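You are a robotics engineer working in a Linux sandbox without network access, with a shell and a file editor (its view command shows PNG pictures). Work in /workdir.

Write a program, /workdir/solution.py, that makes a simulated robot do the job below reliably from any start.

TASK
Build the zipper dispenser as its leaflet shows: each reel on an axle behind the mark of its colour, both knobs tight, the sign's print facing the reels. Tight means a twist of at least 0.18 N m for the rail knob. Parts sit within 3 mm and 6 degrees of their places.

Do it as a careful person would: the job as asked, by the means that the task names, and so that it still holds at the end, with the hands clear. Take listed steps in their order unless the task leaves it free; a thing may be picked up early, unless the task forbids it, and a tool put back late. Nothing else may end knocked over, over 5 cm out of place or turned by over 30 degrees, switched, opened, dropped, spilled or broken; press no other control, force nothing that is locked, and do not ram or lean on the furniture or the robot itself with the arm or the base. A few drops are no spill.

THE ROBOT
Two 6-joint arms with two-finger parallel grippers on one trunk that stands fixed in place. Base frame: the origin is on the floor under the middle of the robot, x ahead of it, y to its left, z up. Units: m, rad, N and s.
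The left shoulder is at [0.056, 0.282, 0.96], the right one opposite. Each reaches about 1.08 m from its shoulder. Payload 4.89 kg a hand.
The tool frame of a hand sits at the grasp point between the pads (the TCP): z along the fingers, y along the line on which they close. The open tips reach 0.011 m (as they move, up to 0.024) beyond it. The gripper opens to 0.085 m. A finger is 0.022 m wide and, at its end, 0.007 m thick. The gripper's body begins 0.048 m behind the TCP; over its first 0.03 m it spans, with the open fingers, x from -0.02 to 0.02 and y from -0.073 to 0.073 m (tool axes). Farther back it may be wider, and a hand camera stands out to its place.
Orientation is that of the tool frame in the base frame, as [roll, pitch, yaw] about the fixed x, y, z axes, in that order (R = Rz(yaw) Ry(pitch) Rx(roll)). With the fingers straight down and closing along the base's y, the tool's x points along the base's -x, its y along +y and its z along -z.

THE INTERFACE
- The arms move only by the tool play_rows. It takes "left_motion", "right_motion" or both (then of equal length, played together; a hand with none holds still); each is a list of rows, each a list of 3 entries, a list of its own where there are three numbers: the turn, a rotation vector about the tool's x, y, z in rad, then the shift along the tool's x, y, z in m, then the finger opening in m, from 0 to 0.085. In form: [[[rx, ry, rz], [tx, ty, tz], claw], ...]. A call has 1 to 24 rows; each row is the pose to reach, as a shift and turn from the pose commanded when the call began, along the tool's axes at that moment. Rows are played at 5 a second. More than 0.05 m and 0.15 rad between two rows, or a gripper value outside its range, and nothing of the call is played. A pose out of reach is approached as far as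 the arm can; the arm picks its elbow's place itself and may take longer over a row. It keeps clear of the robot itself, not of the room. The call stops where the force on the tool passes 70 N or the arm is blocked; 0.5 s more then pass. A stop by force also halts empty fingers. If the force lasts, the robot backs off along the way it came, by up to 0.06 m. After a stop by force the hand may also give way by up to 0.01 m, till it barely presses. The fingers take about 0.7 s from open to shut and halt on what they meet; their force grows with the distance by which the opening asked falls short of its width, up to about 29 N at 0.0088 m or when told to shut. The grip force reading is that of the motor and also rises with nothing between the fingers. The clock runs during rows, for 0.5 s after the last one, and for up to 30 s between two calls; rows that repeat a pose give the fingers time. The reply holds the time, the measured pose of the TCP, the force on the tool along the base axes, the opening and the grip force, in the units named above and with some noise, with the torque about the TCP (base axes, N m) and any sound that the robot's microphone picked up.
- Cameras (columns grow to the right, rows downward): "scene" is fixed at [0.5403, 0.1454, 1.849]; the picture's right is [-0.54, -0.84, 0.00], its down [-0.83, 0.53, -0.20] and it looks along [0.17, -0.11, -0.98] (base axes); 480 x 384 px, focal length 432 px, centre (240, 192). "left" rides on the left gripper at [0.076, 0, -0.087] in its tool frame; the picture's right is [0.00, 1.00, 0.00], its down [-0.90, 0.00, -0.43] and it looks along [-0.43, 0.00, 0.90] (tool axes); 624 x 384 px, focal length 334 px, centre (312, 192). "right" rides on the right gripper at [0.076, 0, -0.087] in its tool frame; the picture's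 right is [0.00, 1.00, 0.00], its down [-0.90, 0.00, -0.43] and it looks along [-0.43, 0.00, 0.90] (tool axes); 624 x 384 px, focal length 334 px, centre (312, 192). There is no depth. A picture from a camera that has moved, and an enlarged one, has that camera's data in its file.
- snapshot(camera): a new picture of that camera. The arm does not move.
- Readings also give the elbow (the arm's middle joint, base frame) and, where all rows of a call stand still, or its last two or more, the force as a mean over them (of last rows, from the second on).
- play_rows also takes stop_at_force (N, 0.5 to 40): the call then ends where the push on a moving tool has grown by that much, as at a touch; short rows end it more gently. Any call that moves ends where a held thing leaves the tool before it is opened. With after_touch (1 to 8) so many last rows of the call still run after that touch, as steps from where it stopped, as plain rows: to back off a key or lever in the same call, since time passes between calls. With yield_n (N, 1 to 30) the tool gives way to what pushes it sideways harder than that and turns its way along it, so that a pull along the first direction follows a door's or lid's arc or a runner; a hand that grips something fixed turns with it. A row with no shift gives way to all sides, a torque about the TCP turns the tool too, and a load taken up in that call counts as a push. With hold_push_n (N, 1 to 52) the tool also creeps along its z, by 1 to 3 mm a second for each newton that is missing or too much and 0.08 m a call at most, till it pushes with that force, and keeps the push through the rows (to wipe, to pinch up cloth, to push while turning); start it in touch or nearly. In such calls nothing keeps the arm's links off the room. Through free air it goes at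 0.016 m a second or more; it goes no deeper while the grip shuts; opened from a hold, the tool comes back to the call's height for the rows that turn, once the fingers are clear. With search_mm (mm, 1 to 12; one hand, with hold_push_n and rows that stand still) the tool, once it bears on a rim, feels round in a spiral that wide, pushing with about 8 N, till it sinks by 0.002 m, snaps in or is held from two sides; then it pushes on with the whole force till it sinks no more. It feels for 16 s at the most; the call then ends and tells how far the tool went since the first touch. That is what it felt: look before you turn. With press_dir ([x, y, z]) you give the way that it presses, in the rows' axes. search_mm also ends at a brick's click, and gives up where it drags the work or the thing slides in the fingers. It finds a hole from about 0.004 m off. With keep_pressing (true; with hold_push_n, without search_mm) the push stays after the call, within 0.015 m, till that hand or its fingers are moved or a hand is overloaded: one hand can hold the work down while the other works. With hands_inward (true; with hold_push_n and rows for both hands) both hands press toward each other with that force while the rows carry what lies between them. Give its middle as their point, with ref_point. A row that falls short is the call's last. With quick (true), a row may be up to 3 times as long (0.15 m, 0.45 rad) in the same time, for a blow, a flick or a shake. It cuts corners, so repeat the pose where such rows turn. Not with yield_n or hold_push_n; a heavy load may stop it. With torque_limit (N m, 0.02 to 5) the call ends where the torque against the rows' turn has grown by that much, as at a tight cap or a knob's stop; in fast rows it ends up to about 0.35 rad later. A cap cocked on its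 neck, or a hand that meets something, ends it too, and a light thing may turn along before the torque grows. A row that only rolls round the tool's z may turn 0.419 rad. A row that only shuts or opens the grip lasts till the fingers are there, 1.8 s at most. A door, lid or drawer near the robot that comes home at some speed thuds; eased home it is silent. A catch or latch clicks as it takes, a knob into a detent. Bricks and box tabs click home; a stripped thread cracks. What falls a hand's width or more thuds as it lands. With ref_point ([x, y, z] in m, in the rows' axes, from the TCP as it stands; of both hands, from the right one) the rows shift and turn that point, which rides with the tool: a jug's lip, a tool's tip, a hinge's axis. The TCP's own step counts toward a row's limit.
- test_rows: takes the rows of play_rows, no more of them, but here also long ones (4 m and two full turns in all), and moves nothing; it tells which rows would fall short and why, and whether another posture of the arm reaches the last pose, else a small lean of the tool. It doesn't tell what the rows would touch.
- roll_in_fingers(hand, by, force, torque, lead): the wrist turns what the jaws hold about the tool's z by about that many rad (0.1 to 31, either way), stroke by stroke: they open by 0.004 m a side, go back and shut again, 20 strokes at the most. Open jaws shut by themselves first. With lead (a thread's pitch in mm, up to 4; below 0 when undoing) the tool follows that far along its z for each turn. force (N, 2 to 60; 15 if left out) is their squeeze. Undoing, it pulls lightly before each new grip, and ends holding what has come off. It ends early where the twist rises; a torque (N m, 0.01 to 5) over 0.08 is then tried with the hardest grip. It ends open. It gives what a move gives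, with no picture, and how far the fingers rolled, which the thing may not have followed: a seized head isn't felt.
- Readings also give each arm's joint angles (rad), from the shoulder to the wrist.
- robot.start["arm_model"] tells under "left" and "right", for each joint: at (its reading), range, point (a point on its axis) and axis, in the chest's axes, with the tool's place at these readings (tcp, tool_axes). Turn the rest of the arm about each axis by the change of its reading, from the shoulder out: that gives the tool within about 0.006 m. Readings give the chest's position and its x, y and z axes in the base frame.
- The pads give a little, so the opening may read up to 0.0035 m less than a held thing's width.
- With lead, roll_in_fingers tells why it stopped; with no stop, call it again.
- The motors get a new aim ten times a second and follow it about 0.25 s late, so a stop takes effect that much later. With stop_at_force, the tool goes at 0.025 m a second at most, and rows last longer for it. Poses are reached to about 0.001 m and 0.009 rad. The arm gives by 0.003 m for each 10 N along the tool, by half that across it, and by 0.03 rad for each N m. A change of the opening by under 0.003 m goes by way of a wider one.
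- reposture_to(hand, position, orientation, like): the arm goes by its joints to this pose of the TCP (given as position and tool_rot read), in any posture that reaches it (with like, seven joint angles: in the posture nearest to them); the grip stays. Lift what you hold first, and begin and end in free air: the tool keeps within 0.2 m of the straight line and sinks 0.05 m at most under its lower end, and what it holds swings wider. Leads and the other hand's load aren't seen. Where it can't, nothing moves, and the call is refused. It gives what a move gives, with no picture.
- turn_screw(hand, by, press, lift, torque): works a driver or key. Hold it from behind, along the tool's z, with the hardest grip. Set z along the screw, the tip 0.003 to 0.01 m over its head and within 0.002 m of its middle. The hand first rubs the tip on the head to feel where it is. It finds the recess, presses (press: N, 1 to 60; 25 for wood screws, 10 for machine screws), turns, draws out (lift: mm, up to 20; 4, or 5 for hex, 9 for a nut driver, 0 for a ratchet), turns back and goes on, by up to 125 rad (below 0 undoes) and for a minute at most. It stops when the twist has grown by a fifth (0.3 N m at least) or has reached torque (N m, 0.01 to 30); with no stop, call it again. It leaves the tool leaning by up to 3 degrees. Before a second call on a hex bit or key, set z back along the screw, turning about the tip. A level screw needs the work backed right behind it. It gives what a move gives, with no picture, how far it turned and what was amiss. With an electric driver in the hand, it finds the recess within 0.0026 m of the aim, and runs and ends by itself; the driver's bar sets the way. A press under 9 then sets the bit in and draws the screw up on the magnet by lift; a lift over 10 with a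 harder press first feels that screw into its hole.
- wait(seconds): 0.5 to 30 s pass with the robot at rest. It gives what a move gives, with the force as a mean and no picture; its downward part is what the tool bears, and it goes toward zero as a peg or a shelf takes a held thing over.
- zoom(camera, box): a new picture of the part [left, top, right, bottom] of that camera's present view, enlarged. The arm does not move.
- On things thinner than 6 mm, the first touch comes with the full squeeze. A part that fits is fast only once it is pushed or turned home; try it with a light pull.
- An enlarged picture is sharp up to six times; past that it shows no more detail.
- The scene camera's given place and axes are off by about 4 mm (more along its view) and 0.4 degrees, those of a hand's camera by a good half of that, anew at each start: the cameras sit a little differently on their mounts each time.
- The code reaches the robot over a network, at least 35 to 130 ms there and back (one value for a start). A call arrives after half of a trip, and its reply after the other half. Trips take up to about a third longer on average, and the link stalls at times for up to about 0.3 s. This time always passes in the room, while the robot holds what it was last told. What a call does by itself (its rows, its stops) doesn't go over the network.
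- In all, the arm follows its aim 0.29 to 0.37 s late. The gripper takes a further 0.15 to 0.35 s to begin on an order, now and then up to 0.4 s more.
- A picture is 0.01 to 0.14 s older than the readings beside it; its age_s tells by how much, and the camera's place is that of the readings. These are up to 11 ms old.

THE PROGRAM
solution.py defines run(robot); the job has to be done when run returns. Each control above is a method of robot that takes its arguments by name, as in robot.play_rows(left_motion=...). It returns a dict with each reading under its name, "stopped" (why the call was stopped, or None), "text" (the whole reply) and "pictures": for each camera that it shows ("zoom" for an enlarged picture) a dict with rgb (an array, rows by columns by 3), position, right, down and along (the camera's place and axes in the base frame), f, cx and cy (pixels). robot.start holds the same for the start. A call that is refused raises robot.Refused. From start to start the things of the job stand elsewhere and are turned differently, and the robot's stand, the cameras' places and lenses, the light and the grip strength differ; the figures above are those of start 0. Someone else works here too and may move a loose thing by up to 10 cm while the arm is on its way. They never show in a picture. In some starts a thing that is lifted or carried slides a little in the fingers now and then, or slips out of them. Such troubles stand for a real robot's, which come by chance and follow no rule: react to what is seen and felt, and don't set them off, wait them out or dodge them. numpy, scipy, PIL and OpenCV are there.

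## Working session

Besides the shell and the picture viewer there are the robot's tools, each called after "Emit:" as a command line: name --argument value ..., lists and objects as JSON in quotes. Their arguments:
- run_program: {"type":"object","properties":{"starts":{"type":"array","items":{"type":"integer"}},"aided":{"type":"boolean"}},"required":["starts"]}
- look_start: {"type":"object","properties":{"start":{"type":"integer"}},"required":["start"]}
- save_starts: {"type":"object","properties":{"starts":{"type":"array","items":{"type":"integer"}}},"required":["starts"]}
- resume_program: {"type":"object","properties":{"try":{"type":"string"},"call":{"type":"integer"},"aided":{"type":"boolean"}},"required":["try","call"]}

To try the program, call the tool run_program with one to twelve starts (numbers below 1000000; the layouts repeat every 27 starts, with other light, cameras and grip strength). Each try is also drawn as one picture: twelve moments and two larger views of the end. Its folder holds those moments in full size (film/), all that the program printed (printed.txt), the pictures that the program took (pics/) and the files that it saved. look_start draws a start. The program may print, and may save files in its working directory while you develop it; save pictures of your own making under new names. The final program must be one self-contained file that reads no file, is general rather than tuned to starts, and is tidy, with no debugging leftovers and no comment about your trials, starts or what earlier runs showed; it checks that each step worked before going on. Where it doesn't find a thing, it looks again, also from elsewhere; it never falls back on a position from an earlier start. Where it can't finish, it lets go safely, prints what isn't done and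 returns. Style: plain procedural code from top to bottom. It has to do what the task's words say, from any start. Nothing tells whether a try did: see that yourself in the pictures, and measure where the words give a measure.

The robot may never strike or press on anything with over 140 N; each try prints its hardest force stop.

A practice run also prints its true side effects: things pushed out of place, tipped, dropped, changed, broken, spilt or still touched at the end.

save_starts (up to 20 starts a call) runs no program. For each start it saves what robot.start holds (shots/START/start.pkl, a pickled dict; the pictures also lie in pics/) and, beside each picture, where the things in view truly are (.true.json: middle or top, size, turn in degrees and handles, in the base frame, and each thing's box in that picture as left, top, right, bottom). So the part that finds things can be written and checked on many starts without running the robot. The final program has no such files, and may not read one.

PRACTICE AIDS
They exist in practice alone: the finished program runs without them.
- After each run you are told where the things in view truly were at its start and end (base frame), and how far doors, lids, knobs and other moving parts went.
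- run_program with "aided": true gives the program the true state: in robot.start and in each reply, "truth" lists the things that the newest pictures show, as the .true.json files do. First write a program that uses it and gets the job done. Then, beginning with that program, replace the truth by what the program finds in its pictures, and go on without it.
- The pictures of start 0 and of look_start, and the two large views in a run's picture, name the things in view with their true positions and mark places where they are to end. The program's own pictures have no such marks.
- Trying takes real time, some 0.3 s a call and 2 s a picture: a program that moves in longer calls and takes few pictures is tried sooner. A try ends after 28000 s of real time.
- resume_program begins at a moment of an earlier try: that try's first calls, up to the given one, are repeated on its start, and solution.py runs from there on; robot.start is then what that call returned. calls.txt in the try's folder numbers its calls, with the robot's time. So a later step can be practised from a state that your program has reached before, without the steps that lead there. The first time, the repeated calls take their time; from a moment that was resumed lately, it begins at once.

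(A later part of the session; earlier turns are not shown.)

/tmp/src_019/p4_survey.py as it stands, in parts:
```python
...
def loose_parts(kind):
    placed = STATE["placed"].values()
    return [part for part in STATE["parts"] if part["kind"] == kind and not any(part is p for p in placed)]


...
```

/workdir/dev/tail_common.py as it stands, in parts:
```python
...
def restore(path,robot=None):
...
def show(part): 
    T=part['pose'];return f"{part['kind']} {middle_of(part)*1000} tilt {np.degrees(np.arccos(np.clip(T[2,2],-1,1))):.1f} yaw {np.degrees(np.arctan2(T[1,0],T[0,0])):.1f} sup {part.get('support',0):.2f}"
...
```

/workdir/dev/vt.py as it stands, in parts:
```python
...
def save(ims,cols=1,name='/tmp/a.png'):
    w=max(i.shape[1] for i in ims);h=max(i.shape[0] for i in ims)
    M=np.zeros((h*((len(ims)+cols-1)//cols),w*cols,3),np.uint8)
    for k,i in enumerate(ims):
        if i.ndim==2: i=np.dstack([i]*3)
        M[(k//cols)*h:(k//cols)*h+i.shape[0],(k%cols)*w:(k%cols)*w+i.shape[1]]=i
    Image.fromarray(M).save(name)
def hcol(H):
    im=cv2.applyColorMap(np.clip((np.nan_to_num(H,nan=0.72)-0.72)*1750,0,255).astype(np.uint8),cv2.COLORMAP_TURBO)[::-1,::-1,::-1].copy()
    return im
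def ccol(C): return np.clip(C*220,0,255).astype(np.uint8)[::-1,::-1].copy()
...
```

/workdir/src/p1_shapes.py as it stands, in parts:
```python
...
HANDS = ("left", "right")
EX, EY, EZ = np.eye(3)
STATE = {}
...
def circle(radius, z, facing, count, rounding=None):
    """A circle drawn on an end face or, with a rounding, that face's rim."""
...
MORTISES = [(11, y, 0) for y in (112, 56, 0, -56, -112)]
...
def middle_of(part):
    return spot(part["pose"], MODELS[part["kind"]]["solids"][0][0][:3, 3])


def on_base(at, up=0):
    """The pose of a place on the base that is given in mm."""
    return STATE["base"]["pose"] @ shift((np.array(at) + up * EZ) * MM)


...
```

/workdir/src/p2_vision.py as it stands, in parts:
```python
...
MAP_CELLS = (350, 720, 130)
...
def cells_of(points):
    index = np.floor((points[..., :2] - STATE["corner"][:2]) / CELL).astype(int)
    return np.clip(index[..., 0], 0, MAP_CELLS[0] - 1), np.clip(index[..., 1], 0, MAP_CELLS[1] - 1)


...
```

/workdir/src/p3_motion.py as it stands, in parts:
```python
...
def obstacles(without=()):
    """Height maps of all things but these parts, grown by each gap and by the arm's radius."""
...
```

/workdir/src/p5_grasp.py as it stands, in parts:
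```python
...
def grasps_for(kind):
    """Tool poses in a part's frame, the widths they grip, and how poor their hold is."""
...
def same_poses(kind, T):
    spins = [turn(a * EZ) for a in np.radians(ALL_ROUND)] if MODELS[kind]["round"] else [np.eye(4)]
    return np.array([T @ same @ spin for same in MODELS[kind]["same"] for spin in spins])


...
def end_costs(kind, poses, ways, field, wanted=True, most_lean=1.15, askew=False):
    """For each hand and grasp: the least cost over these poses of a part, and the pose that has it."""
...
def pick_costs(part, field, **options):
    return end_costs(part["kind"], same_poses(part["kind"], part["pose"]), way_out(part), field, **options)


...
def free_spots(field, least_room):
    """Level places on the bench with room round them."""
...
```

```bash
cd /workdir && cat src/p3_motion.py
```

```text
# --------------------------------------------------------------- obstacles

GAPS = np.array([0, 2, 4, 7, 10, 15]) * MM
ARM_RADIUS, ARMS_APART = 0.07, 0.04
HAND_BALLS = np.array([(0, 0, -0.15, 0.05), (0, 0, -0.105, 0.06), (0.07, 0, -0.1, 0.035)]
                      + [(0, s * y, z, 0.04) for s in (1, -1) for y, z in ((0.035, -0.06), (0.02, -0.01))])
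DOWN = turn(np.pi * EY)
PARKED = {"left": shift((0.4, 0.3, 1.12)) @ DOWN, "right": shift((0.4, -0.42, 1.12)) @ DOWN}


def tops(solids):
    """A height map of solids alone."""
    heights = np.full(MAP_CELLS[:2], -np.inf, np.float32)
    points = cell_points(heights)[..., :2]
    for at, half, is_round in solids:
        i, j = cells_of(skin([(at, half, False)], 1.0))
        window = np.s_[i.min():i.max() + 1, j.min():j.max() + 1]
        top = top_of([(at, half, is_round)], points[window].reshape(-1, 2))
        heights[window] = np.maximum(heights[window], top.reshape(heights[window].shape))
    return heights


def adopt(part):
    """Lets a part's model stand for what the map shows there."""
    covered = np.isfinite(tops(solids_of(part))).astype(np.uint8)
    STATE["map"]["clutter"][cv2.dilate(covered, disc(8 * MM)) > 0] = np.nan
    STATE["map"]["fringe"] |= cv2.dilate(covered, disc(20 * MM)) > 0
    STATE["parts"].append(part)


def forget(part):
    STATE["parts"] = [rest for rest in STATE["parts"] if rest is not part]


def all_solids(without=()):
    return [solid for part in STATE["parts"] if not any(part is w for w in without)
            for solid in solids_of(part)]


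def obstacles(without=()):
    """Height maps of all things but these parts, grown by each gap and by the arm's radius."""
    seen = STATE["map"]["clutter"]
    specks = seen - cv2.morphologyEx(np.nan_to_num(seen), cv2.MORPH_OPEN, disc(4 * MM)) > 0.012
    heights = filled(np.where(specks & STATE["map"]["fringe"], np.nan, seen))[0] + STATE["map"]["unseen"]
    heights = np.maximum(heights, tops(all_solids(without))).astype(np.float32)
    return [cv2.dilate(heights, disc(gap)) + 0.75 * gap for gap in (*GAPS, ARM_RADIUS)]


@functools.lru_cache(None)
def hand_points(opening_mm):
    solids = hand_solids(opening_mm * MM)
    points = np.vstack([skin(solids[:12], 0.008), skin(solids[12:], 0.013)])
    return points[gap_to(solids, points) > -2 * MM].astype(np.float32)


def balls(hand, poses):
    """Spheres that cover an arm: middles for each tool pose, and radii."""
    links = arm_shape(hand, arm_joints(hand, poses)[0])[1]
    radii = np.r_[np.full(links.shape[-2], ARM_RADIUS), HAND_BALLS[:, 3]]
    return np.concatenate([links, place(poses, HAND_BALLS[:, :3])], -2), radii


def arms_apart(hand, poses, beside):
    """The distance between the arms, for each pose of one hand and all these poses of the other."""
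    (ours, radii), (theirs, _) = balls(hand, poses), balls(other(hand), np.array(beside))
    apart = np.linalg.norm(ours[..., None, None, :] - theirs, axis=-1) - radii[:, None, None] - radii
    return apart.min((-1, -2, -3))


def clearance(hand, poses, opening, field, beside, load=np.zeros((0, 3)), apart=ARMS_APART):
    """The gap that hand and load keep at each tool pose, while the other hand is at the poses beside.

    It is -1 where hand or load lack room, -2 where the arm's links do, and -3 out of reach or at the other arm.
    """
    flat = poses.reshape(-1, 4, 4)
    q, reached = arm_joints(hand, flat)
    gaps = np.where(reached, GAPS[-1], -3.0)
    points = np.vstack([hand_points(round(opening / MM)), load]).astype(np.float32)
    for chunk in np.array_split(np.nonzero(reached)[0], reached.sum() // 300 + 1):
        cloud = place(flat[chunk].astype(np.float32), points)
        owner, cloud = np.repeat(chunk, len(points)), cloud.reshape(-1, 3)
        for level in range(len(GAPS))[::-1]:
            close = cloud[:, 2] < field[level][cells_of(cloud)]
            owner, cloud = owner[close], cloud[close]
            gaps[owner] = GAPS[level - 1] if level else -1
        links = arm_shape(hand, q[chunk])[1]
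        gaps[chunk[np.any(links[..., 2] < field[-1][cells_of(links)], 1)]] = -2
        gaps[chunk[arms_apart(hand, flat[chunk], beside) < apart]] = -3
    return gaps.reshape(poses.shape[:-2])


# ------------------------------------------------------------------ motion

MOTOR_STEP = np.repeat([0.7 * MM, 0.0053], 3)
JOINT_LEVERS = np.array([0.8, 0.8, 0.5, 0.3, 0.26, 0.1])


class Trouble(Exception):
    """A step went wrong.  Before the next try the part that it names is looked at, or else the whole bench."""

    def __init__(self, text, part=None):
        super().__init__(text)
        self.part = part


def other(hand):
    return HANDS[1 - HANDS.index(hand)]


def call(name, **arguments):
    reply = getattr(STATE["robot"], name)(**arguments)
    STATE["readings"].update(reply)
    for hand, part in STATE["held"].items():
        part["pose"] = tool(hand) @ part["grip"]
    return reply


def reading(hand, name):
    return np.array(STATE["readings"][f"{hand}_{name}"], float)


def tool(hand):
    return pose(Rotation.from_euler("xyz", reading(hand, "tool_rot")).as_matrix(), reading(hand, "position"))


def motion(hand, poses):
    """The rows that take a hand through poses, as an argument of a call."""
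    steps = inv(STATE["aim"][hand]) @ poses
    return {f"{hand}_motion": [[spin.tolist(), step.tolist(), float(STATE["claw"][hand])]
                               for spin, step in zip(turn_vector(steps), steps[:, :3, 3])]}


def is_in_reach(hand, poses):
    """Whether the robot itself finds that it can follow a path."""
    some = np.array(poses)[np.linspace(len(poses) - 1, 0, min(len(poses), 24)).astype(int)[::-1]]
    return "fall short" not in call("test_rows", **motion(hand, some))["text"]


def play(hand, poses, **options):
    """Moves a hand through poses; tells why it stopped short, if it did."""
    for first in range(0, len(poses), 22):
        batch = np.array(poses[first:first + 22])
        reply = call("play_rows", **motion(hand, batch), **options)
        stopped = reply["stopped"] or ("out of reach" if "out of reach" in reply["text"] else None)
        STATE["aim"][hand] = batch[distance(batch, tool(hand)).argmin() if stopped else -1]
        # Rows count from the commanded pose, which lies within a motor step of the measured one.
        for either in HANDS if stopped else [hand]:
            aim, now = STATE["aim"][either], tool(either)
            off = np.r_[(aim - now)[:3, 3], turn_vector(aim @ inv(now))]
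            STATE["aim"][either] = nudged(now, 0.85 * np.clip(off, -MOTOR_STEP, MOTOR_STEP), now[:3, 3])
        if stopped:
            return stopped
    return None


def set_claw(hand, opening):
    STATE["claw"][hand] = min(opening, WIDEST)
    play(hand, [STATE["aim"][hand]] * 3)
    return float(reading(hand, "grip_width"))


def eased(length, spin, stride):
    """Shares of a way, from 0 to 1, that start and end gently."""
    count = int(np.ceil(max(length / stride, spin / (3 * stride), 1)))
    t = np.cumsum([0, 0.35, 0.7] + [1] * (count - 2) + [0.7, 0.35] if count > 1 else [0, 1.0])
    return t[:, None] / t[-1]


def glide(A, B, stride, long_way=False):
    """Poses along the line from A to B; the closing line's slope changes evenly."""
    a, b = (Rotation.from_matrix((T @ DOWN)[:3, :3]).as_euler("ZXY") for T in (A, B))
    change = (b - a + np.pi) % (2 * np.pi) - np.pi
    change[0] -= long_way * np.sign(change[0]) * 2 * np.pi
    spin = np.hypot(np.hypot(change[0], change[2]), change[1]) + 0.5 * min(abs(change[0]), abs(change[2]))
    t = eased(distance(A, B), spin, stride)
    poses = np.tile(np.eye(4), (len(t), 1, 1))
    poses[:, :3, :3] = Rotation.from_euler("ZXY", a + t * change).as_matrix()
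    poses[:, :3, 3] = A[:3, 3] + t * (B - A)[:3, 3]
    return poses @ DOWN


def swing(hand, A, B, stride):
    """Poses from A to B as all joints turn evenly."""
    a, b = arm_joints(hand, np.array([A, B]))[0]
    poses = arm_shape(hand, np.linspace(a, b, 21))[0]
    t = eased(20 * distance(poses[1:], poses[:-1]).max(), 20 * angle(poses[1:], poses[:-1]).max(), stride)
    return arm_shape(hand, a + t * (b - a))[0]


def ways_up(T):
    """Directions that lead from a pose into the open: straight up, back along the fingers, aslant."""
    return np.array([EZ, -T[:3, 2]] + [EZ + lean * spot(turn(heading * EZ), -EX) for lean in (0.3, 1.0)
                                       for heading in np.radians((0, 45, -45, 90, -90, 135, -135, 180))])


def gauge(hand, field):
    """A function that gives a hand's clearance at poses, with its present load and the other hand where it is."""
    part, beside = STATE["held"].get(hand), [tool(other(hand))]
    load = skin(moved(part["grip"], MODELS[part["kind"]]["solids"]), 0.008) if part else np.zeros((0, 3))
    width = part["width"] if part else max(STATE["claw"][hand], float(reading(hand, "grip_width")))
    return functools.partial(clearance, hand, opening=width, field=field, beside=beside, load=load,
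                             apart=min(ARMS_APART, arms_apart(hand, tool(hand), beside)) - 0.005)


def wander(hand, start, goal, gap_at, margin):
    """Poses between which even swings lead from start to goal; None if none are found.

    Trees of postures grow from both ends till they meet.  A held part is not tipped far.
    """
    ends, chance = np.array([start, goal]), STATE["chance"]
    steepest = np.abs(ends[:, 2, 1]).max() + (0.3 if hand in STATE["held"] else 1)

    def advance(a, b):
        q = np.linspace(a, b, int(np.linalg.norm((b - a) * JOINT_LEVERS) / 0.01) + 2)
        poses = arm_shape(hand, q)[0]
        blocked = (gap_at(poses) < margin) | (np.abs(poses[:, 2, 1]) > steepest)
        return q[max(blocked.argmax() - 2, 0)] if blocked.any() else b

    def grow(tree, toward):
        path = min(tree, key=lambda path: np.linalg.norm((path[-1] - toward) * JOINT_LEVERS))
        tree.append(path + [advance(path[-1], toward)])
        return tree[-1]

    trees = [[[q]] for q in arm_joints(hand, ends)[0]]
    for n in range(300):
        own, rest = trees[n % 2], trees[1 - n % 2]
        step = chance.normal(size=6) * chance.choice((0.02, 0.05, 0.12)) / JOINT_LEVERS
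        ours = grow(own, np.clip(own[chance.integers(len(own))][-1] + step, *JOINT_RANGE.T))
        theirs = grow(rest, ours[-1])
        if np.allclose(ours[-1], theirs[-1]):
            path, kept = (ours + theirs[-2::-1])[::(-1) ** n], [0]
            while kept[-1] < len(path) - 1:
                kept.append(next((m for m in range(len(path) - 1, kept[-1], -1)
                                  if np.allclose(advance(path[kept[-1]], path[m]), path[m])), kept[-1] + 1))
            return list(arm_shape(hand, np.array(path)[kept])[0])
    return None


def route(hand, goal, gap_at, margin, roundabout=False):
    """The poses of a path up, across and down that keeps a margin; None if there is none.

    Near its ends the path may be as tight as these are.
    """
    def is_free(poses, least):
        return (np.abs(np.diff(arm_joints(hand, poses)[0], axis=0)).max() < 0.3
                and all(gap_at(some).min() >= least for some in (poses[1::6], poses[1:])))

    def legs_from(T):
        least = min(gap_at(T), 4 * MM if margin > 4 * MM else 0)
        for height in (0, 0.015, 0.03, 0.05, 0.08, 0.12, 0.17):
            ends = np.array([shift(height * way) @ T for way in ways_up(T)])
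            free = (end for end in ends[gap_at(ends) >= margin] if is_free(glide(T, end, 0.012), least))
            yield from ((height, end) for end in itertools.islice(free, 1))

    def across(A, B):
        if roundabout:
            stops = wander(hand, A, B, gap_at, margin) or []
            return [swing(hand, a, b, stride) for a, b in zip(stops, stops[1:])]
        return next(([way(A, B, stride)] for way in ways if is_free(way(A, B, 0.012), margin)), [])

    start, stride, ways = tool(hand), 0.035, [glide, functools.partial(glide, long_way=True)]
    if hand not in STATE["held"]:
        stride, ways = 0.045, ways + [functools.partial(swing, hand)]
    pairs = itertools.product(legs_from(start), legs_from(goal)) if gap_at(goal) >= -1 else ()
    for (h1, A), (h2, B) in sorted(pairs, key=lambda pair: pair[0][0] + pair[1][0])[:1 if roundabout else None]:
        legs = across(A, B)
        if legs:
            legs = [glide(start, A, stride)] * (h1 > 0) + legs + [glide(B, goal, stride)] * (h2 > 0)
            poses = [T for leg in legs for T in [*leg[1:], leg[-1]]]
            return poses if is_in_reach(hand, poses) else None
    return None


def travel(hand, goal, field=None):
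    """Takes a hand to a pose through free air, warily if that pose is tight; False if no path is found."""
    field = field or obstacles([STATE["held"].get(hand)])
    poses = route(hand, goal, gauge(hand, field), 10 * MM)
    if poses is None and other(hand) not in STATE["held"] and goal is not PARKED[hand]:
        park(other(hand))
    gap_at = gauge(hand, field)
    for margin, roundabout in itertools.product((10 * MM, 4 * MM), (False, True)):
        poses = poses or route(hand, goal, gap_at, margin, roundabout)
    if poses is None:
        return False
    stopped = play(hand, poses) if gap_at(goal) >= 0 else play(hand, poses, stop_at_force=8)
    if stopped:
        raise Trouble(f"the {hand} arm stopped on its way: {stopped}")
    return True


def is_parked(hand):
    return distance(tool(hand), PARKED[hand]) < 0.01 and angle(tool(hand), PARKED[hand]) < 0.1


def park(hand):
    if not is_parked(hand) and not travel(hand, PARKED[hand]):
        raise Trouble(f"the {hand} arm can't get out of the way")


def go_straight(hand, goal, stride=0.02, **options):
    return play(hand, [*glide(STATE["aim"][hand], goal, stride)[1:], goal], **options)


def settle(hand, goal):
    """Brings a hand that is near a pose exactly there."""
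    stopped = go_straight(hand, goal, 0.004, stop_at_force=8)
    if stopped:
        raise Trouble(f"the {hand} arm stopped: {stopped}")


# ----------------------------------------------------------------- looking

def picture(hand, point=None, width=None):
    """A view by a hand's camera, enlarged to show that width (m) round a point."""
    if point is None:
        shot = call("snapshot", camera=hand)["pictures"][hand]
    else:
        lens = {"pose": tool(hand) @ CAMERA @ STATE["mount"][hand], "K": STATE["lens"][hand]["K"]}
        whole = np.array(STATE["lens"][hand]["rgb"].shape[1::-1], float)
        wanted = width * lens["K"][0, 0] / spot(inv(lens["pose"]), point)[2]
        size = whole * np.clip(wanted / whole[0], 1 / 6, 0.95)
        corner = np.clip(project(lens, point) - size / 2, 0, whole - size)
        shot = call("zoom", camera=hand, box=np.r_[corner, corner + size].tolist())["pictures"]["zoom"]
    opening = float(reading(hand, "grip_width"))
    blockers = moved(tool(hand), finger_solids(opening))
    blockers += moved(tool(other(hand)), hand_solids(float(reading(other(hand), "grip_width"))))
    return make_view(shot, hand, blockers, opening)


def poses_that_show(eyes, point, dip=0.2):
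    """For each camera place, 24 tool poses that show a point above the fingers."""
    rolls = np.array([turn(a * EZ) @ turn(-dip * EX) @ inv(CAMERA) for a in np.arange(24) * np.pi / 12])
    return np.array([frame(point - eye, EX, eye) @ rolls for eye in eyes])


def strain(q):
    """A cost for postures near the arm's limits, in which its readings are less exact."""
    return np.interp(q[..., 2], (0.2, 0.5, 0.75), (2, 0.5, 0)) + np.maximum(np.abs(q[..., 4] - np.pi / 2) - 0.7, 0)


def go_to_best(hand, poses, costs, beside=None, roll=None):
    """Moves a hand to the cheapest of these poses that is free; False if none is."""
    field = obstacles([STATE["held"].get(hand)])
    beside = beside or [PARKED[other(hand)]]
    q = arm_joints(hand, poses)[0]
    now = arm_joints(hand, tool(hand))[0]
    now[5] = now[5] if roll is None else roll
    costs = (costs + 0.2 * np.abs(q - now).sum(-1) + strain(q)).ravel()
    poses = poses.reshape(-1, 4, 4)
    free = np.nonzero(clearance(hand, poses, STATE["claw"][hand], field, beside) >= GAPS[-1])[0]
    return any(travel(hand, poses[n], field) for n in free[np.argsort(costs[free])][:4])


def look(hand, points, width, without=(), earlier=(), slant=0.6, busy=None):
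    """A view of points from where they show well, apart from earlier views; None if there is none.

    without holds the parts on which the points lie; a flat one isn't looked at edge-on.
    busy holds the poses of the other hand, if that is to stay where it is.
    """
    if not busy and other(hand) not in STATE["held"]:
        park(other(hand))
    middle = points.mean(0)
    tilt, around = (a.ravel() for a in np.meshgrid((0.25, 0.5, 0.75, 1.0, 1.2), np.arange(16) * np.pi / 8))
    ways = np.c_[np.sin(tilt) * np.cos(around), np.sin(tilt) * np.sin(around), np.cos(tilt)]
    eyes = middle + max(0.24, 1.15 * np.ptp(points, axis=0).max()) * ways
    sight = points[:, None] + np.geomspace(0.03, 0.9, 40)[:, None] * (eyes[:, None] - points)[:, :, None]
    hidden = np.any(sight[..., 2] < obstacles([*without, *STATE["held"].values()])[0][cells_of(sight)], -1)
    if busy:
        blockers = moved(busy[0], hand_solids(float(reading(other(hand), "grip_width"))))
        hidden |= np.array([np.isfinite(first_hit(blockers, points, eye)) for eye in eyes])
    costs = 4 * hidden.mean(1) + 1.5 * np.abs(tilt - slant)
    for part in (part for part in without if "face" in model_of(part)):
        costs += 5 * np.maximum(0.5 - np.abs(ways @ part["pose"][:3, :3] @ model_of(part)["face"]), 0)
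    for view in earlier:
        costs += 3 * (ways @ unit(view["pose"][:3, 3] - middle)) ** 2
    if go_to_best(hand, poses_that_show(eyes, middle), costs[:, None], busy):
        return picture(hand, middle, width)
    return None


def nearer_hand(point):
    return min(HANDS, key=lambda hand: np.linalg.norm(spot(MIRROR[hand], SHOULDER) - point))
```

```bash
cd /workdir && sed -n 300,592p src/p2_vision.py
```

```text
        for solid in moved(tool, finger_solids(view["opening"])):
            corners = project(view, skin([solid], 1.0)).astype(np.int32)
            cv2.fillConvexPoly(mask, cv2.convexHull(corners), 0)
    return cv2.erode(mask, np.ones((21, 21), np.uint8))


def stereo_depths(a, b):
    """A view straight down from a with the depths that it shares with b (0: none)."""
    eye, f, size = a["pose"][:3, 3], 334.0, (960, 700)
    baseline = distance(a["pose"], b["pose"])
    x = (b["pose"][:3, 3] - eye) / baseline
    y = unit(np.cross(-EZ, x))
    down = {"pose": pose(np.c_[x, y, np.cross(x, y)], eye),
            "K": np.array([[f, 0, size[0] / 2 + 70], [0, f, size[1] / 2], [0, 0, 1]])}
    least = f * baseline / (eye[2] + 0.1)
    images, masks = [], []
    for view, slide in ((a, 0), (b, least)):
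        K = down["K"] + slide * np.outer(EX, EZ)
        warp = K @ down["pose"][:3, :3].T @ view["pose"][:3, :3] @ inv(view["K"])
        images.append(cv2.warpPerspective(view["rgb"], warp, size, flags=cv2.INTER_CUBIC,
                                          borderMode=cv2.BORDER_REPLICATE))
        masks.append(cv2.warpPerspective(clear_mask(view), warp, size, flags=cv2.INTER_NEAREST))
    matcher = cv2.StereoSGBM_create(0, 176, 5, P1=300, P2=2000, disp12MaxDiff=1, preFilterCap=15,
                                    uniquenessRatio=10, speckleWindowSize=60, speckleRange=1,
                                    mode=cv2.STEREO_SGBM_MODE_SGBM_3WAY)
    disparity = matcher.compute(*images) / np.float32(16)
    row, column = np.indices(disparity.shape)
    shared = masks[0] & masks[1][row, np.clip(column - disparity, 0, size[0] - 1).astype(int)]
    depths = f * baseline / (disparity + least)
    valid = (disparity > 0) & (shared > 0)
    left, top, width, height = cv2.boundingRect(valid.astype(np.uint8))
    depths = np.where(valid, depths, 0)[top:top + height, left:left + width]
    down["depths"] = np.pad(depths, 1).astype(np.float16)
    down["K"][:2, 2] -= left - 1, top - 1
    return down


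def cell_points(heights):
    """The middles of the map's cells, at these heights."""
    xy = (np.moveaxis(np.indices(heights.shape), 0, -1) + 0.5) * CELL + STATE["corner"][:2]
    return np.dstack([xy, heights])


def cells_of(points):
    index = np.floor((points[..., :2] - STATE["corner"][:2]) / CELL).astype(int)
    return np.clip(index[..., 0], 0, MAP_CELLS[0] - 1), np.clip(index[..., 1], 0, MAP_CELLS[1] - 1)


def surface_points(pairs):
    """The places where the pairs' depths gather."""
    votes = np.zeros(MAP_CELLS, np.uint8)
    for pair in pairs:
        row, column = np.nonzero(pair["depths"])
        rays = np.c_[column, row, np.ones(len(row))] @ inv(pair["K"]).T
        points = place(pair["pose"], rays * pair["depths"][row, column, None])
        index = np.floor((points - STATE["corner"]) / CELL).astype(int)
        votes[tuple(index[np.all((index >= 0) & (index < MAP_CELLS), 1)].T)] += 1
    found = []
    for i in range(1, MAP_CELLS[0] - 1):
        sheet = ndimage.correlate(votes[i - 1:i + 2].sum(0, np.float32), [[1, 2, 1]] * 3)
        j, k = np.nonzero(((sheet >= 10) & (sheet >= ndimage.maximum_filter1d(sheet, 5, 1)))[:, 1:-1])
        below, at, above = (sheet[j, k + n] for n in range(3))
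        level = k + 1 + 0.5 * (below - above) / np.minimum(below - 2 * at + above, -1)
        found.append(np.c_[np.full(len(j), i), j, level])
    return STATE["corner"] + (np.vstack(found) + 0.5) * CELL


def stereo_heights(views):
    """The height of the top surface in each cell; NaN where none was seen."""
    pairs = [stereo_depths(a, b) for a, b in itertools.combinations(views, 2)
             if a["camera"] == b["camera"] and 0.06 < distance(a["pose"], b["pose"]) < 0.13]
    points = surface_points(pairs)
    # A surface counts where more pairs see it than see through it.
    seen, through = np.zeros((2, len(points)))
    for pair in pairs:
        last = np.array(pair["depths"].shape[::-1]) - 1
        column, row = np.clip(project(pair, points) + 0.5, 0, last).astype(int).T
        beyond = pair["depths"][row, column] - (points - pair["pose"][:3, 3]) @ pair["pose"][:3, 2]
        seen += np.abs(beyond) < 4 * MM
        through += beyond > 8 * MM
    points = points[(seen >= 2) & (seen > 0.7 * through)]
    heights = np.zeros(MAP_CELLS[:2], np.float32)
    np.maximum.at(heights, cells_of(points), points[:, 2])
    return np.where(ndimage.binary_opening(heights > 0, np.ones((2, 2))), heights, np.nan)


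def map_colours(views, heights):
    """The colour of each cell, from the three views that stand most nearly over it."""
    points = cell_points(heights)
    away, colours = np.full((3,) + heights.shape, 9.0), np.zeros((3,) + points.shape, np.float32)
    for view in views:
        pixels = project(view, points)
        aside = np.linalg.norm(points[..., :2] - view["pose"][:2, 3], axis=-1)
        better = in_picture(view, pixels) & (sample(clear_mask(view), pixels) > 0) & (aside < away.max(0))
        slot = (away[:, better].argmax(0), *np.nonzero(better))
        away[slot] = aside[better]
        colours[slot] = sample(view["rgb"], pixels)[better] / STATE["white"][view["camera"]]
    return np.median(colours, 0)


def disc(radius):
    cells = int(round(radius / CELL))
    return cv2.getStructuringElement(cv2.MORPH_ELLIPSE, (2 * cells + 1, 2 * cells + 1))


def filled(heights):
    """Heights with each gap taken from the nearest seen cell, and how far that is."""
    away, nearest = ndimage.distance_transform_edt(np.isnan(heights), return_indices=True)
    return heights[tuple(nearest)], away * CELL


def is_green(colours):
    r, g, b = np.moveaxis(colours, -1, 0)
    return (g > 1.1 * r) & (g > 1.08 * b) & (g > 0.18)


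def hull_of(mask):
    hull = np.zeros(mask.shape, np.uint8)
    cv2.fillConvexPoly(hull, cv2.convexHull(cv2.findNonZero(mask.astype(np.uint8))), 1)
    return hull > 0


def make_map(views):
    """Heights and colours of the bench, with the tray and bench made flat."""
    seen = stereo_heights(views)
    base = STATE["base"]["pose"][:3, 3]
    tray = base[2] - BASE_HEIGHT * MM
    bench = np.median(seen[seen < tray - 3 * MM])
    heights, away = filled(seen)
    heights = cv2.medianBlur(heights, 3)
    x, y, _ = np.moveaxis(cell_points(heights), -1, 0)
    top = ndimage.binary_opening(np.abs(seen - bench) < 4 * MM, disc(0.012))
    behind = x > base[0] + 0.1
    past_edge = ~hull_of(top) & ~behind & (away > 0)
    felt = is_green(map_colours(views, np.full_like(heights, tray)))
    heights = np.where(felt & (heights < tray + 0.03), np.minimum(heights, tray), heights)
    heights = np.where(past_edge, bench, np.maximum(heights, bench)).astype(np.float32)
    # What stands unseen at the back may be tall, and a wall may rise where the bench ends.
    unseen = np.where(behind, np.minimum(2.2 * np.maximum(away - 5 * MM, 0), bench + 0.3 - heights), 0)
    unseen[y > y[top].max() - 8 * MM] = 2.0
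    return {"heights": heights, "unseen": unseen.astype(np.float32), "known": away < 3 * MM,
            "clutter": np.where((away == 0) | past_edge, heights, np.nan), "fringe": np.zeros_like(felt),
            "colours": map_colours(views, heights), "bench": bench, "tray": tray, "views": views}


# ----------------------------------------------------------- finding parts

def top_of(solids, xy):
    """The height of solids over points of the plane; -inf beside them."""
    high = np.c_[xy, np.full(len(xy), 2.0)]
    return 2.0 - 4.0 * first_hit(solids, high, high - 4.0 * EZ)


def resting_turns(kind, odd):
    """The usual or the odd ways a part may lie, before it is turned about the vertical."""
    tilts, rolls = {
        "upright": (np.linspace(0, 180, 17), (0, 90)), "reel": ((0, 90), (0,)), "axle": ((90,), (0,)),
        "knob": ((0, 90), (0,)), "rail": ((0,), (0,)), "sign": ((0,), (0,))}[kind]
    if odd:
        aslant = range(15, 166, 15)
        tilts, rolls = {
            "upright": (aslant, (18, 36, 54, 72, 108, 126, 144, 162)), "rail": ((90, 180), (90,)),
            "sign": ((-90, -70, -30, 30, 70, 90), (90,))}.get(kind, (aslant, (0,)))
    return [turn(np.radians(tilt) * EX) @ turn(np.radians(roll) * EZ)
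            for tilt, roll in itertools.product(tilts, rolls) if tilt or not roll]


def could_be(kind, colours):
    """The cells whose colour suits this kind of part."""
    r, g, b = np.moveaxis(colours, -1, 0)
    most, least = colours.max(-1), colours.min(-1)
    if kind == "upright":
        return (r > 1.04 * g) & (r > 1.25 * b)
    if kind == "knob":
        return (most < 0.42) & (most - least < 0.07)
    if kind in ("axle", "rail"):
        return (most > 0.38) & (most - least < 0.2 * most) & ~is_green(colours)
    return ~is_green(colours) | (kind == "sign")


def stencil(kind, T):
    """Cell offsets under a turned part with its heights there, and the same round it."""
    solids = moved(T, MODELS[kind]["solids"])
    corners = skin(solids, 1.0)
    size = (np.abs(corners[:, :2]).max(0) / CELL).astype(int) + 7
    offsets = np.moveaxis(np.indices(2 * size + 1), 0, -1) - size
    top = top_of(solids, offsets.reshape(-1, 2) * CELL).reshape(offsets.shape[:2])
    away, nearest = ndimage.distance_transform_edt(np.isinf(top), return_indices=True)
    top = top[tuple(nearest)]
    under = (away == 0) & (top > cv2.dilate(top, np.ones((3, 3))) - 6 * MM)
    picks = []
    for mask, heights in ((under, top), ((away > 2.4) & (away < 3.6), top)):
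        keep = np.random.default_rng(0).permutation(mask.sum())[:90]
        picks += [offsets[mask][keep], heights[mask][keep]]
    return picks + [corners[:, 2].min()]


def stencil_scores(kind, T, seeds, suits):
    """How well the turned part explains the map at each seed cell, and its height there."""
    heights, known = STATE["map"]["heights"], STATE["map"]["known"]
    under, top, around, rim, lowest = stencil(kind, T)
    row = (MAP_CELLS[1], 1)
    under, around = (((seeds @ row)[:, None] + cells @ row) % heights.size for cells in (under, around))
    heights, known, suits = heights.ravel(), known.ravel(), suits.ravel()
    rest = heights[under] - top.astype(np.float32)
    z = np.sort(rest, 1)[:, len(top) // 2]
    tolerance = 4 * MM if kind == "upright" else 6 * MM
    fits = np.where(known[under], np.exp(-((rest - z[:, None]) / tolerance) ** 2), 0.5) * suits[under]
    apart = np.maximum((heights[around] < z[:, None] + rim - 7 * MM) | ~suits[around], 0.8 * ~known[around])
    return fits.mean(1) * apart.mean(1) * (z + lowest > STATE["map"]["bench"] - 7 * MM), z


def nearest_views(views, point, count):
    views = sorted(views, key=lambda view: np.linalg.norm(view["pose"][:2, 3] - point[:2]))[:3 * count]
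    return [view for view in views if in_picture(view, project(view, point), 25)
            and np.isinf(first_hit(view["blockers"], point[None], view["pose"][:3, 3], 3 * MM)[0])][:count]


def guesses_for(kind, count, taken, odd):
    """The poses of a part that best explain the map, several for each likely place."""
    heights, suits = STATE["map"]["heights"], could_be(kind, STATE["map"]["colours"])
    points = cell_points(heights)
    suits &= gap_to(taken, points) > 3 * MM
    least = {"reel": 0.018, "sign": 0.06}.get(kind, 0.007)
    raised = suits & (heights > STATE["map"]["bench"] + least) & STATE["map"]["known"]
    raised = ndimage.binary_opening(raised, np.ones((2, 2)))
    raised &= np.indices(raised.shape).sum(0) % 2 == 0
    seeds = np.argwhere(raised)
    seeds = seeds[seeds[:, 0] % 2 == 0] if kind in ("upright", "reel") else seeds
    centre = shift(-MODELS[kind]["solids"][0][0][:3, 3])
    step = {"rail": 2, "sign": 3}.get(kind, 10)
    best = []
    for rest in resting_turns(kind, odd):
        symmetric = MODELS[kind]["round"] and abs(rest[2, 2]) > 0.99
        for yaw in np.radians(np.arange(0, 1 if symmetric else 360 if kind == "upright" else 180, step)):
            T = turn(yaw * EZ) @ rest @ centre
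            score, z = stencil_scores(kind, T, seeds, suits)
            for n in np.argsort(-score)[:40]:
                if score[n] > 0.25:
                    best.append((score[n], shift([*points[tuple(seeds[n])][:2], z[n]]) @ T))
    guesses, middles = [], np.zeros((0, 3))
    for score, T in sorted(best, key=lambda found: -found[0]):
        part = {"kind": kind, "pose": T, "likeness": score}
        near = [guesses[n] for n in np.nonzero(np.linalg.norm(middles - middle_of(part), axis=1) < 0.03)[0]]
        if len(near) < 8 and (not near or score > 0.6 * near[0]["likeness"]) and not any(
                np.all(np.less(offness(part, g["pose"]), (6 * MM, 0.3))) for g in near):
            guesses.append(part)
            middles = np.vstack([middles, middle_of(part)])
        if len(guesses) >= 12 * count:
            break
    return guesses


def offness(part, target):
    """By how far and by what angle a part is off a pose, its symmetry aside."""
    model = MODELS[part["kind"]]
    same = target @ np.array(model["same"])
    if model["round"]:
        angles = np.arccos(np.clip(same[:, :3, 2] @ part["pose"][:3, 2], -1, 1))
    else:
        angles = angle(same, part["pose"])
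    return distance(target, part["pose"]), angles.min()


def at_any_heading(part, views, others):
    """The best fit of a part that may be turned any way about the vertical, near its place."""
    poses = [nudged(part["pose"], np.r_[0, 0, 0, a * EZ], middle_of(part)) for a in np.radians(range(0, 360, 5))]
    shifts = np.array([(x, y, 0) for x in range(-24, 25, 2) for y in range(-24, 25, 2)]) * MM
    fits = [fit(dict(part, pose=T), views, 4 * MM, others) for T in scan(part, views[:4], others, poses, shifts)[:5]]
    return max(fits, key=lambda p: p["support"])


def search_parts(kind, count, others, odd):
    """Up to count parts of a kind in the map, apart from the known others."""
    taken = [solid for part in others for solid in solids_of(part)]
    fitted, rescanned = [], []
    for guess in guesses_for(kind, count, taken, odd):
        guess["views"] = nearest_views(STATE["map"]["views"], middle_of(guess), 8)
        if guess["views"]:
            fitted.append(fit(guess, guess["views"], 4 * MM, taken, (0.004,) * 3 + (0.1,) * 3))
    # On a plain ground the map blurs a part's outline, and only the edges in the views tell its heading.
    for part in fitted:
        settled = rescanned + [rival for rival in fitted if rival["support"] > 0.5]
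        if part["likeness"] > 0.45 and all(np.linalg.norm(middle_of(p) - middle_of(part)) > 0.04 for p in settled):
            rescanned += [part, at_any_heading(part, part["views"], taken)]
    # A part may stand in one of the holes in the base's slab.
    found, filled_up = [], [solid for part in others for solid in solids_of(part)[part["kind"] == "base":]]
    for part in sorted(fitted + rescanned[1::2], key=lambda p: -p["support"] - 0.3 * p["likeness"]):
        inside = place(part["pose"], 0.8 * skin(MODELS[kind]["solids"], 0.01))
        if len(found) < count and (gap_to(filled_up, inside) < 2 * MM).mean() < 0.08:
            found.append(improve(part, part["views"], taken, 0.6, 30) if part["likeness"] > 0.6 else part)
            filled_up += solids_of(found[-1])
    return found
```

```bash
cd /workdir && sed -n 1,175p src/p1_shapes.py | grep -v "^$" | sed -n 1,150p
```

```text
"""Builds the zipper dispenser: uprights, rail, knobs, reels on axles, sign.
The hand cameras are calibrated on the dispenser's base and survey the bench
into a height map.  Parts are found in that map and located by fitting their
edges to close pictures.  Grasps and paths are planned against the map.
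Poses are 4 x 4 matrices in the robot's base frame; units are m, rad and N.
"""
import collections
import functools
import itertools
import cv2
import numpy as np
from scipy import ndimage
from scipy.spatial.transform import Rotation
MM = 0.001
HANDS = ("left", "right")
EX, EY, EZ = np.eye(3)
STATE = {}
# ---------------------------------------------------------------- geometry
def pose(rot=np.eye(3), at=(0, 0, 0)):
    out = np.eye(4)
    out[:3, :3], out[:3, 3] = rot, at
    return out
def shift(by):
    return pose(at=by)
def turn(vector):
    return pose(Rotation.from_rotvec(vector).as_matrix())
def turn_vector(T):
    return Rotation.from_matrix(T[..., :3, :3]).as_rotvec()
def inv(T):
    return np.linalg.inv(T)
def unit(v):
    v = np.asarray(v, float)
    return v / (np.linalg.norm(v, axis=-1, keepdims=True) + 1e-12)
def place(T, points):
    """Points (n x 3) as seen outside the frame or stack of frames T."""
    return np.asarray(points) @ np.swapaxes(T[..., :3, :3], -1, -2) + T[..., None, :3, 3]
def spot(T, point):
    return T[..., :3, :3] @ np.asarray(point, float) + T[..., :3, 3]
def frame(z, x, at=(0, 0, 0)):
    """The frame with this z axis whose x axis lies nearest to x."""
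    z = unit(z)
    y = unit(np.cross(z, np.asarray(x, float) + [1e-6, 2e-6, 3e-6]))
    return pose(np.c_[np.cross(y, z), y, z], at)
def nudged(T, step, about):
    """T shifted by step[:3] and turned by step[3:] about a point."""
    return shift(about + step[:3]) @ turn(step[3:]) @ shift(-about) @ T
def distance(A, B):
    return np.linalg.norm(A[..., :3, 3] - B[..., :3, 3], axis=-1)
def angle(A, B):
    trace = (A[..., :3, :3] * B[..., :3, :3]).sum((-1, -2))
    return np.arccos(np.clip((trace - 1) / 2, -1, 1))
# ------------------------------------------------------------------ solids
# A solid is (pose, half sizes, is it a cylinder round its z).
def box(x, y, z):
    """A box from three ranges in mm."""
    span = np.sort(np.array([x, y, z], float), axis=1) * MM
    return shift(span.mean(1)), (span[:, 1] - span[:, 0]) / 2, False
def cylinder(radius, z, x=0, y=0):
    middle = np.array([x, y, (z[0] + z[1]) / 2]) * MM
    return shift(middle), np.array([radius, radius, abs(z[1] - z[0]) / 2]) * MM, True
def link(a, b, half_width, radius):
    """A gripper link between two joints given as (y, z) in mm."""
    a, b = np.array([0, *a]) * MM, np.array([0, *b]) * MM
    half = [half_width * MM, radius * MM, np.linalg.norm(b - a) / 2 + 0.8 * radius * MM]
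    return frame(b - a, EX, (a + b) / 2), np.array(half), False
def moved(T, solids):
    return [(T @ at, half, is_round) for at, half, is_round in solids]
def first_hit(solids, starts, ends, grow=0.0):
    """How far along each line (0 to 1) it first meets a solid; inf if never."""
    if not len(solids) or not len(starts):
        return np.full(len(starts), np.inf)
    at, half, is_round = map(np.array, zip(*solids))
    ends = np.broadcast_to(ends, starts.shape)
    start, end = starts.mean(0), ends.mean(0)
    spread = np.sqrt(max(((starts - start) ** 2).sum(1).max(), ((ends - end) ** 2).sum(1).max()))
    aside = np.linalg.norm(np.cross(at[:, :3, 3] - start, unit(end - start)), axis=1)
    near = aside < np.linalg.norm(half + grow, axis=1) + spread
    axes, half = at[near, :3, :3].transpose(2, 0, 1), (half[near].T + grow)[..., None]
    p = axes @ starts.T - (axes * at[near, :3, 3]).sum(-1, keepdims=True)
    d = axes @ (ends - starts).T + 1e-12
    middle, span = -p / d, half / np.abs(d)
    a, b = d[0] ** 2 + d[1] ** 2, p[0] * d[0] + p[1] * d[1]
    root = b * b - a * (p[0] ** 2 + p[1] ** 2 - half[0] ** 2)
    wall = is_round[near]
    middle[:2, wall], span[:2, wall] = (-b / a)[wall], (np.sqrt(np.maximum(root, 0)) / a)[wall]
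    enter, leave = np.maximum((middle - span).max(0), 0), np.minimum((middle + span).min(0), 1)
    return np.where(enter < leave, enter, np.inf).min(0, initial=np.inf)
def gap_to(solids, points):
    """The distance of points from the nearest solid, below 0 inside."""
    gap = np.full(points.shape[:-1], np.inf)
    for at, half, is_round in solids:
        p = np.abs((points - at[:3, 3]) @ at[:3, :3])
        if is_round:
            p = np.stack([np.hypot(p[..., 0], p[..., 1]) - half[0], p[..., 2] - half[2]], -1)
        else:
            p = p - half
        gap = np.minimum(gap, np.linalg.norm(np.maximum(p, 0), axis=-1) + np.minimum(p.max(-1), 0))
    return gap
def skin(solids, spacing):
    """Points spread over the surfaces of solids."""
    found = []
    for at, half, is_round in solids:
        axes = [np.linspace(-1, 1, int(np.ceil(2 * h / spacing)) + 1) for h in half]
        p = np.stack(np.meshgrid(*axes), -1).reshape(-1, 3)
        p = p[np.abs(p).max(1) > 0.999]
        if is_round:
            p[:, :2] = unit(p[:, :2]) * np.abs(p[:, :2]).max(1, keepdims=True)
        found.append(place(at, p * half))
    return np.vstack(found)
# ------------------------------------------------------------------- parts
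# An edge sample is a row: point, direction, the two face normals, rounding.
def edge(a, b, normal1, normal2, rounding=0.0, spacing=3.0):
    """Samples along a straight edge (mm), mirrored in x and y."""
    a, b = np.array(a, float), np.array(b, float)
    count = max(1, round(np.linalg.norm(b - a) / spacing))
    rows = []
    for t in (np.arange(count) + 0.5) / count:
        point = a + t * (b - a) - rounding * (normal1 + normal2)
        for sx, sy in itertools.product((1, -1), repeat=2):
            flip = np.array([sx, sy, 1])
            rows.append(np.r_[point * flip * MM, unit(b - a) * flip,
                              normal1 * flip, normal2 * flip, rounding * MM])
    return np.array(rows)
def offset(edges, by):
    return edges + np.r_[np.array(by) * MM, np.zeros(10)]
```

```bash
cd /workdir && cat > /tmp/t1.py <<'EOF'
exec(open('/workdir/dev/vt.py').read())
restore('/workdir/runs/020_start10/ck_405_clear_hands.pkl')
is_in_reach=lambda *a:True
print(STATE['held'].keys())
for p in STATE['parts']: print(show(p))
part=min(loose_parts('upright'),key=lambda p:np.linalg.norm(middle_of(p)[:2]-(0.67,0.547)))
field=obstacles([part])
im=hcol(field[0]); 
sp=free_spots(field,0.029)
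print(np.array(sp))
for s in sp:
    i,j=cells_of(s); cv2.circle(im,(int(MAP_CELLS[1]-1-j),int(MAP_CELLS[0]-1-i)),5,(255,255,255),-1)
save([im,ccol(STATE['map']['colours'])],1)
goals=same_poses('upright',on_base(MORTISES[4]));way=0.022*EZ
t=time.time()
placing=end_costs('upright',goals,way,field);picking=pick_costs(part,field)
g,w,own=grasps_for('upright');print(len(g),time.time()-t)
for h in range(2):
  print(HANDS[h],'pick')
  for n in np.argsort(picking[0][h]+own)[:10]:
    if np.isfinite(picking[0][h,n]): print('  ',w[n],g[n][:3,2],g[n][:3,3]*1000,picking[0][h,n].round(2),own[n].round(2))
  print(HANDS[h],'place')
  for n in np.argsort(placing[0][h]+own)[:5]:
    if np.isfinite(placing[0][h,n]): print('  ',w[n],g[n][:3,2],g[n][:3,3]*1000,placing[0][h,n].round(2),own[n].round(2))
EOF
python3 /tmp/t1.py
```

```text
dict_keys([])
base [802.8  72.7 759.3] tilt 0.0 yaw -0.0 sup 0.00
sign [ 893.8 -197.3  828. ] tilt 3.0 yaw -0.0 sup 0.77
reel [744.2 298.2 791. ] tilt 90.1 yaw 0.0 sup 0.77
reel [862.1 298.2 791.9] tilt 90.2 yaw -0.0 sup 0.77
reel [744.2 418.1 791.3] tilt 90.0 yaw -0.1 sup 0.77
reel [862.3 417.8 792. ] tilt 89.9 yaw 0.1 sup 0.78
rail [656.7  73.  760.3] tilt 0.9 yaw -0.0 sup 0.80
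upright [669.6 546.6 751.1] tilt 89.8 yaw 149.8 sup 0.81
axle [ 646.5 -142.2  765.6] tilt 89.8 yaw -0.1 sup 0.86
axle [ 646.5 -232.1  764.8] tilt 89.9 yaw -0.2 sup 0.78
axle [652.4 407.8 766.8] tilt 91.0 yaw -0.0 sup 0.77
axle [652.5 318.1 766.1] tilt 90.4 yaw 0.0 sup 0.74
knob [653.9 253.3 756.8] tilt 2.8 yaw 0.8 sup 0.88
knob [ 716.9 -271.9  755.8] tilt 4.3 yaw 0.8 sup 0.76
[[ 0.7  0.6  0.7]
 [ 1.  -0.2  0.7]
 [ 1.  -0.4  0.7]
 [ 0.9 -0.4  0.7]]
1206 2.7456984519958496
left pick
   0.05 [ 0.  -1.   0.2] [ 0.  21.1 12.3] 0.13 0.52
   0.05 [0.  1.  0.2] [  0.  -21.1  12.3] 0.13 0.52
   0.05 [ 0.  -0.9  0.3] [ 0.  20.2 38.7] 0.21 0.51
   0.05 [0.  0.9 0.3] [  0.  -20.2  38.7] 0.21 0.51
   0.05 [ 0.  -0.9  0.3] [ 0.  20.2 48.7] 0.21 0.52
   0.05 [0.  0.9 0.3] [  0.  -20.2  48.7] 0.21 0.52
   0.05 [ 0.  -0.9  0.3] [ 0.  20.2  8.7] 0.26 0.5
   0.05 [0.  0.9 0.3] [  0.  -20.2   8.7] 0.26 0.5
   0.05 [ 0.  -0.9  0.3] [ 0.  20.2 26.7] 0.26 0.61
   0.05 [0.  0.9 0.3] [  0.  -20.2  26.7] 0.26 0.61
left place
   0.05 [ 0.   0.2 -1. ] [ 0.  -3.  51.2] 0.06 0.11
   0.05 [ 0.  -0.2 -1. ] [ 0.   3.  51.2] 0.06 0.11
   0.05 [ 0.   0.2 -1. ] [ 0.  -1.3 53.3] 0.06 0.11
   0.05 [ 0.  -0.2 -1. ] [ 0.   1.3 53.3] 0.06 0.11
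   0.05 [ 0.   0.2 -1. ] [ 0.  -3.  51.2] 0.08 0.13
right pick
right place
   0.05 [ 0.  0. -1.] [ 0.   0.  51.4] 0.04 0.07
   0.05 [ 0.  0. -1.] [ 0.   0.  51.4] 0.04 0.07
   0.05 [ 0.  0. -1.] [ 0.   0.  53.4] 0.04 0.1
   0.05 [ 0.  0. -1.] [ 0.   0.  53.4] 0.04 0.1
   0.05 [ 0.  0. -1.] [ 0.   0.  55.4] 0.04 0.12
```

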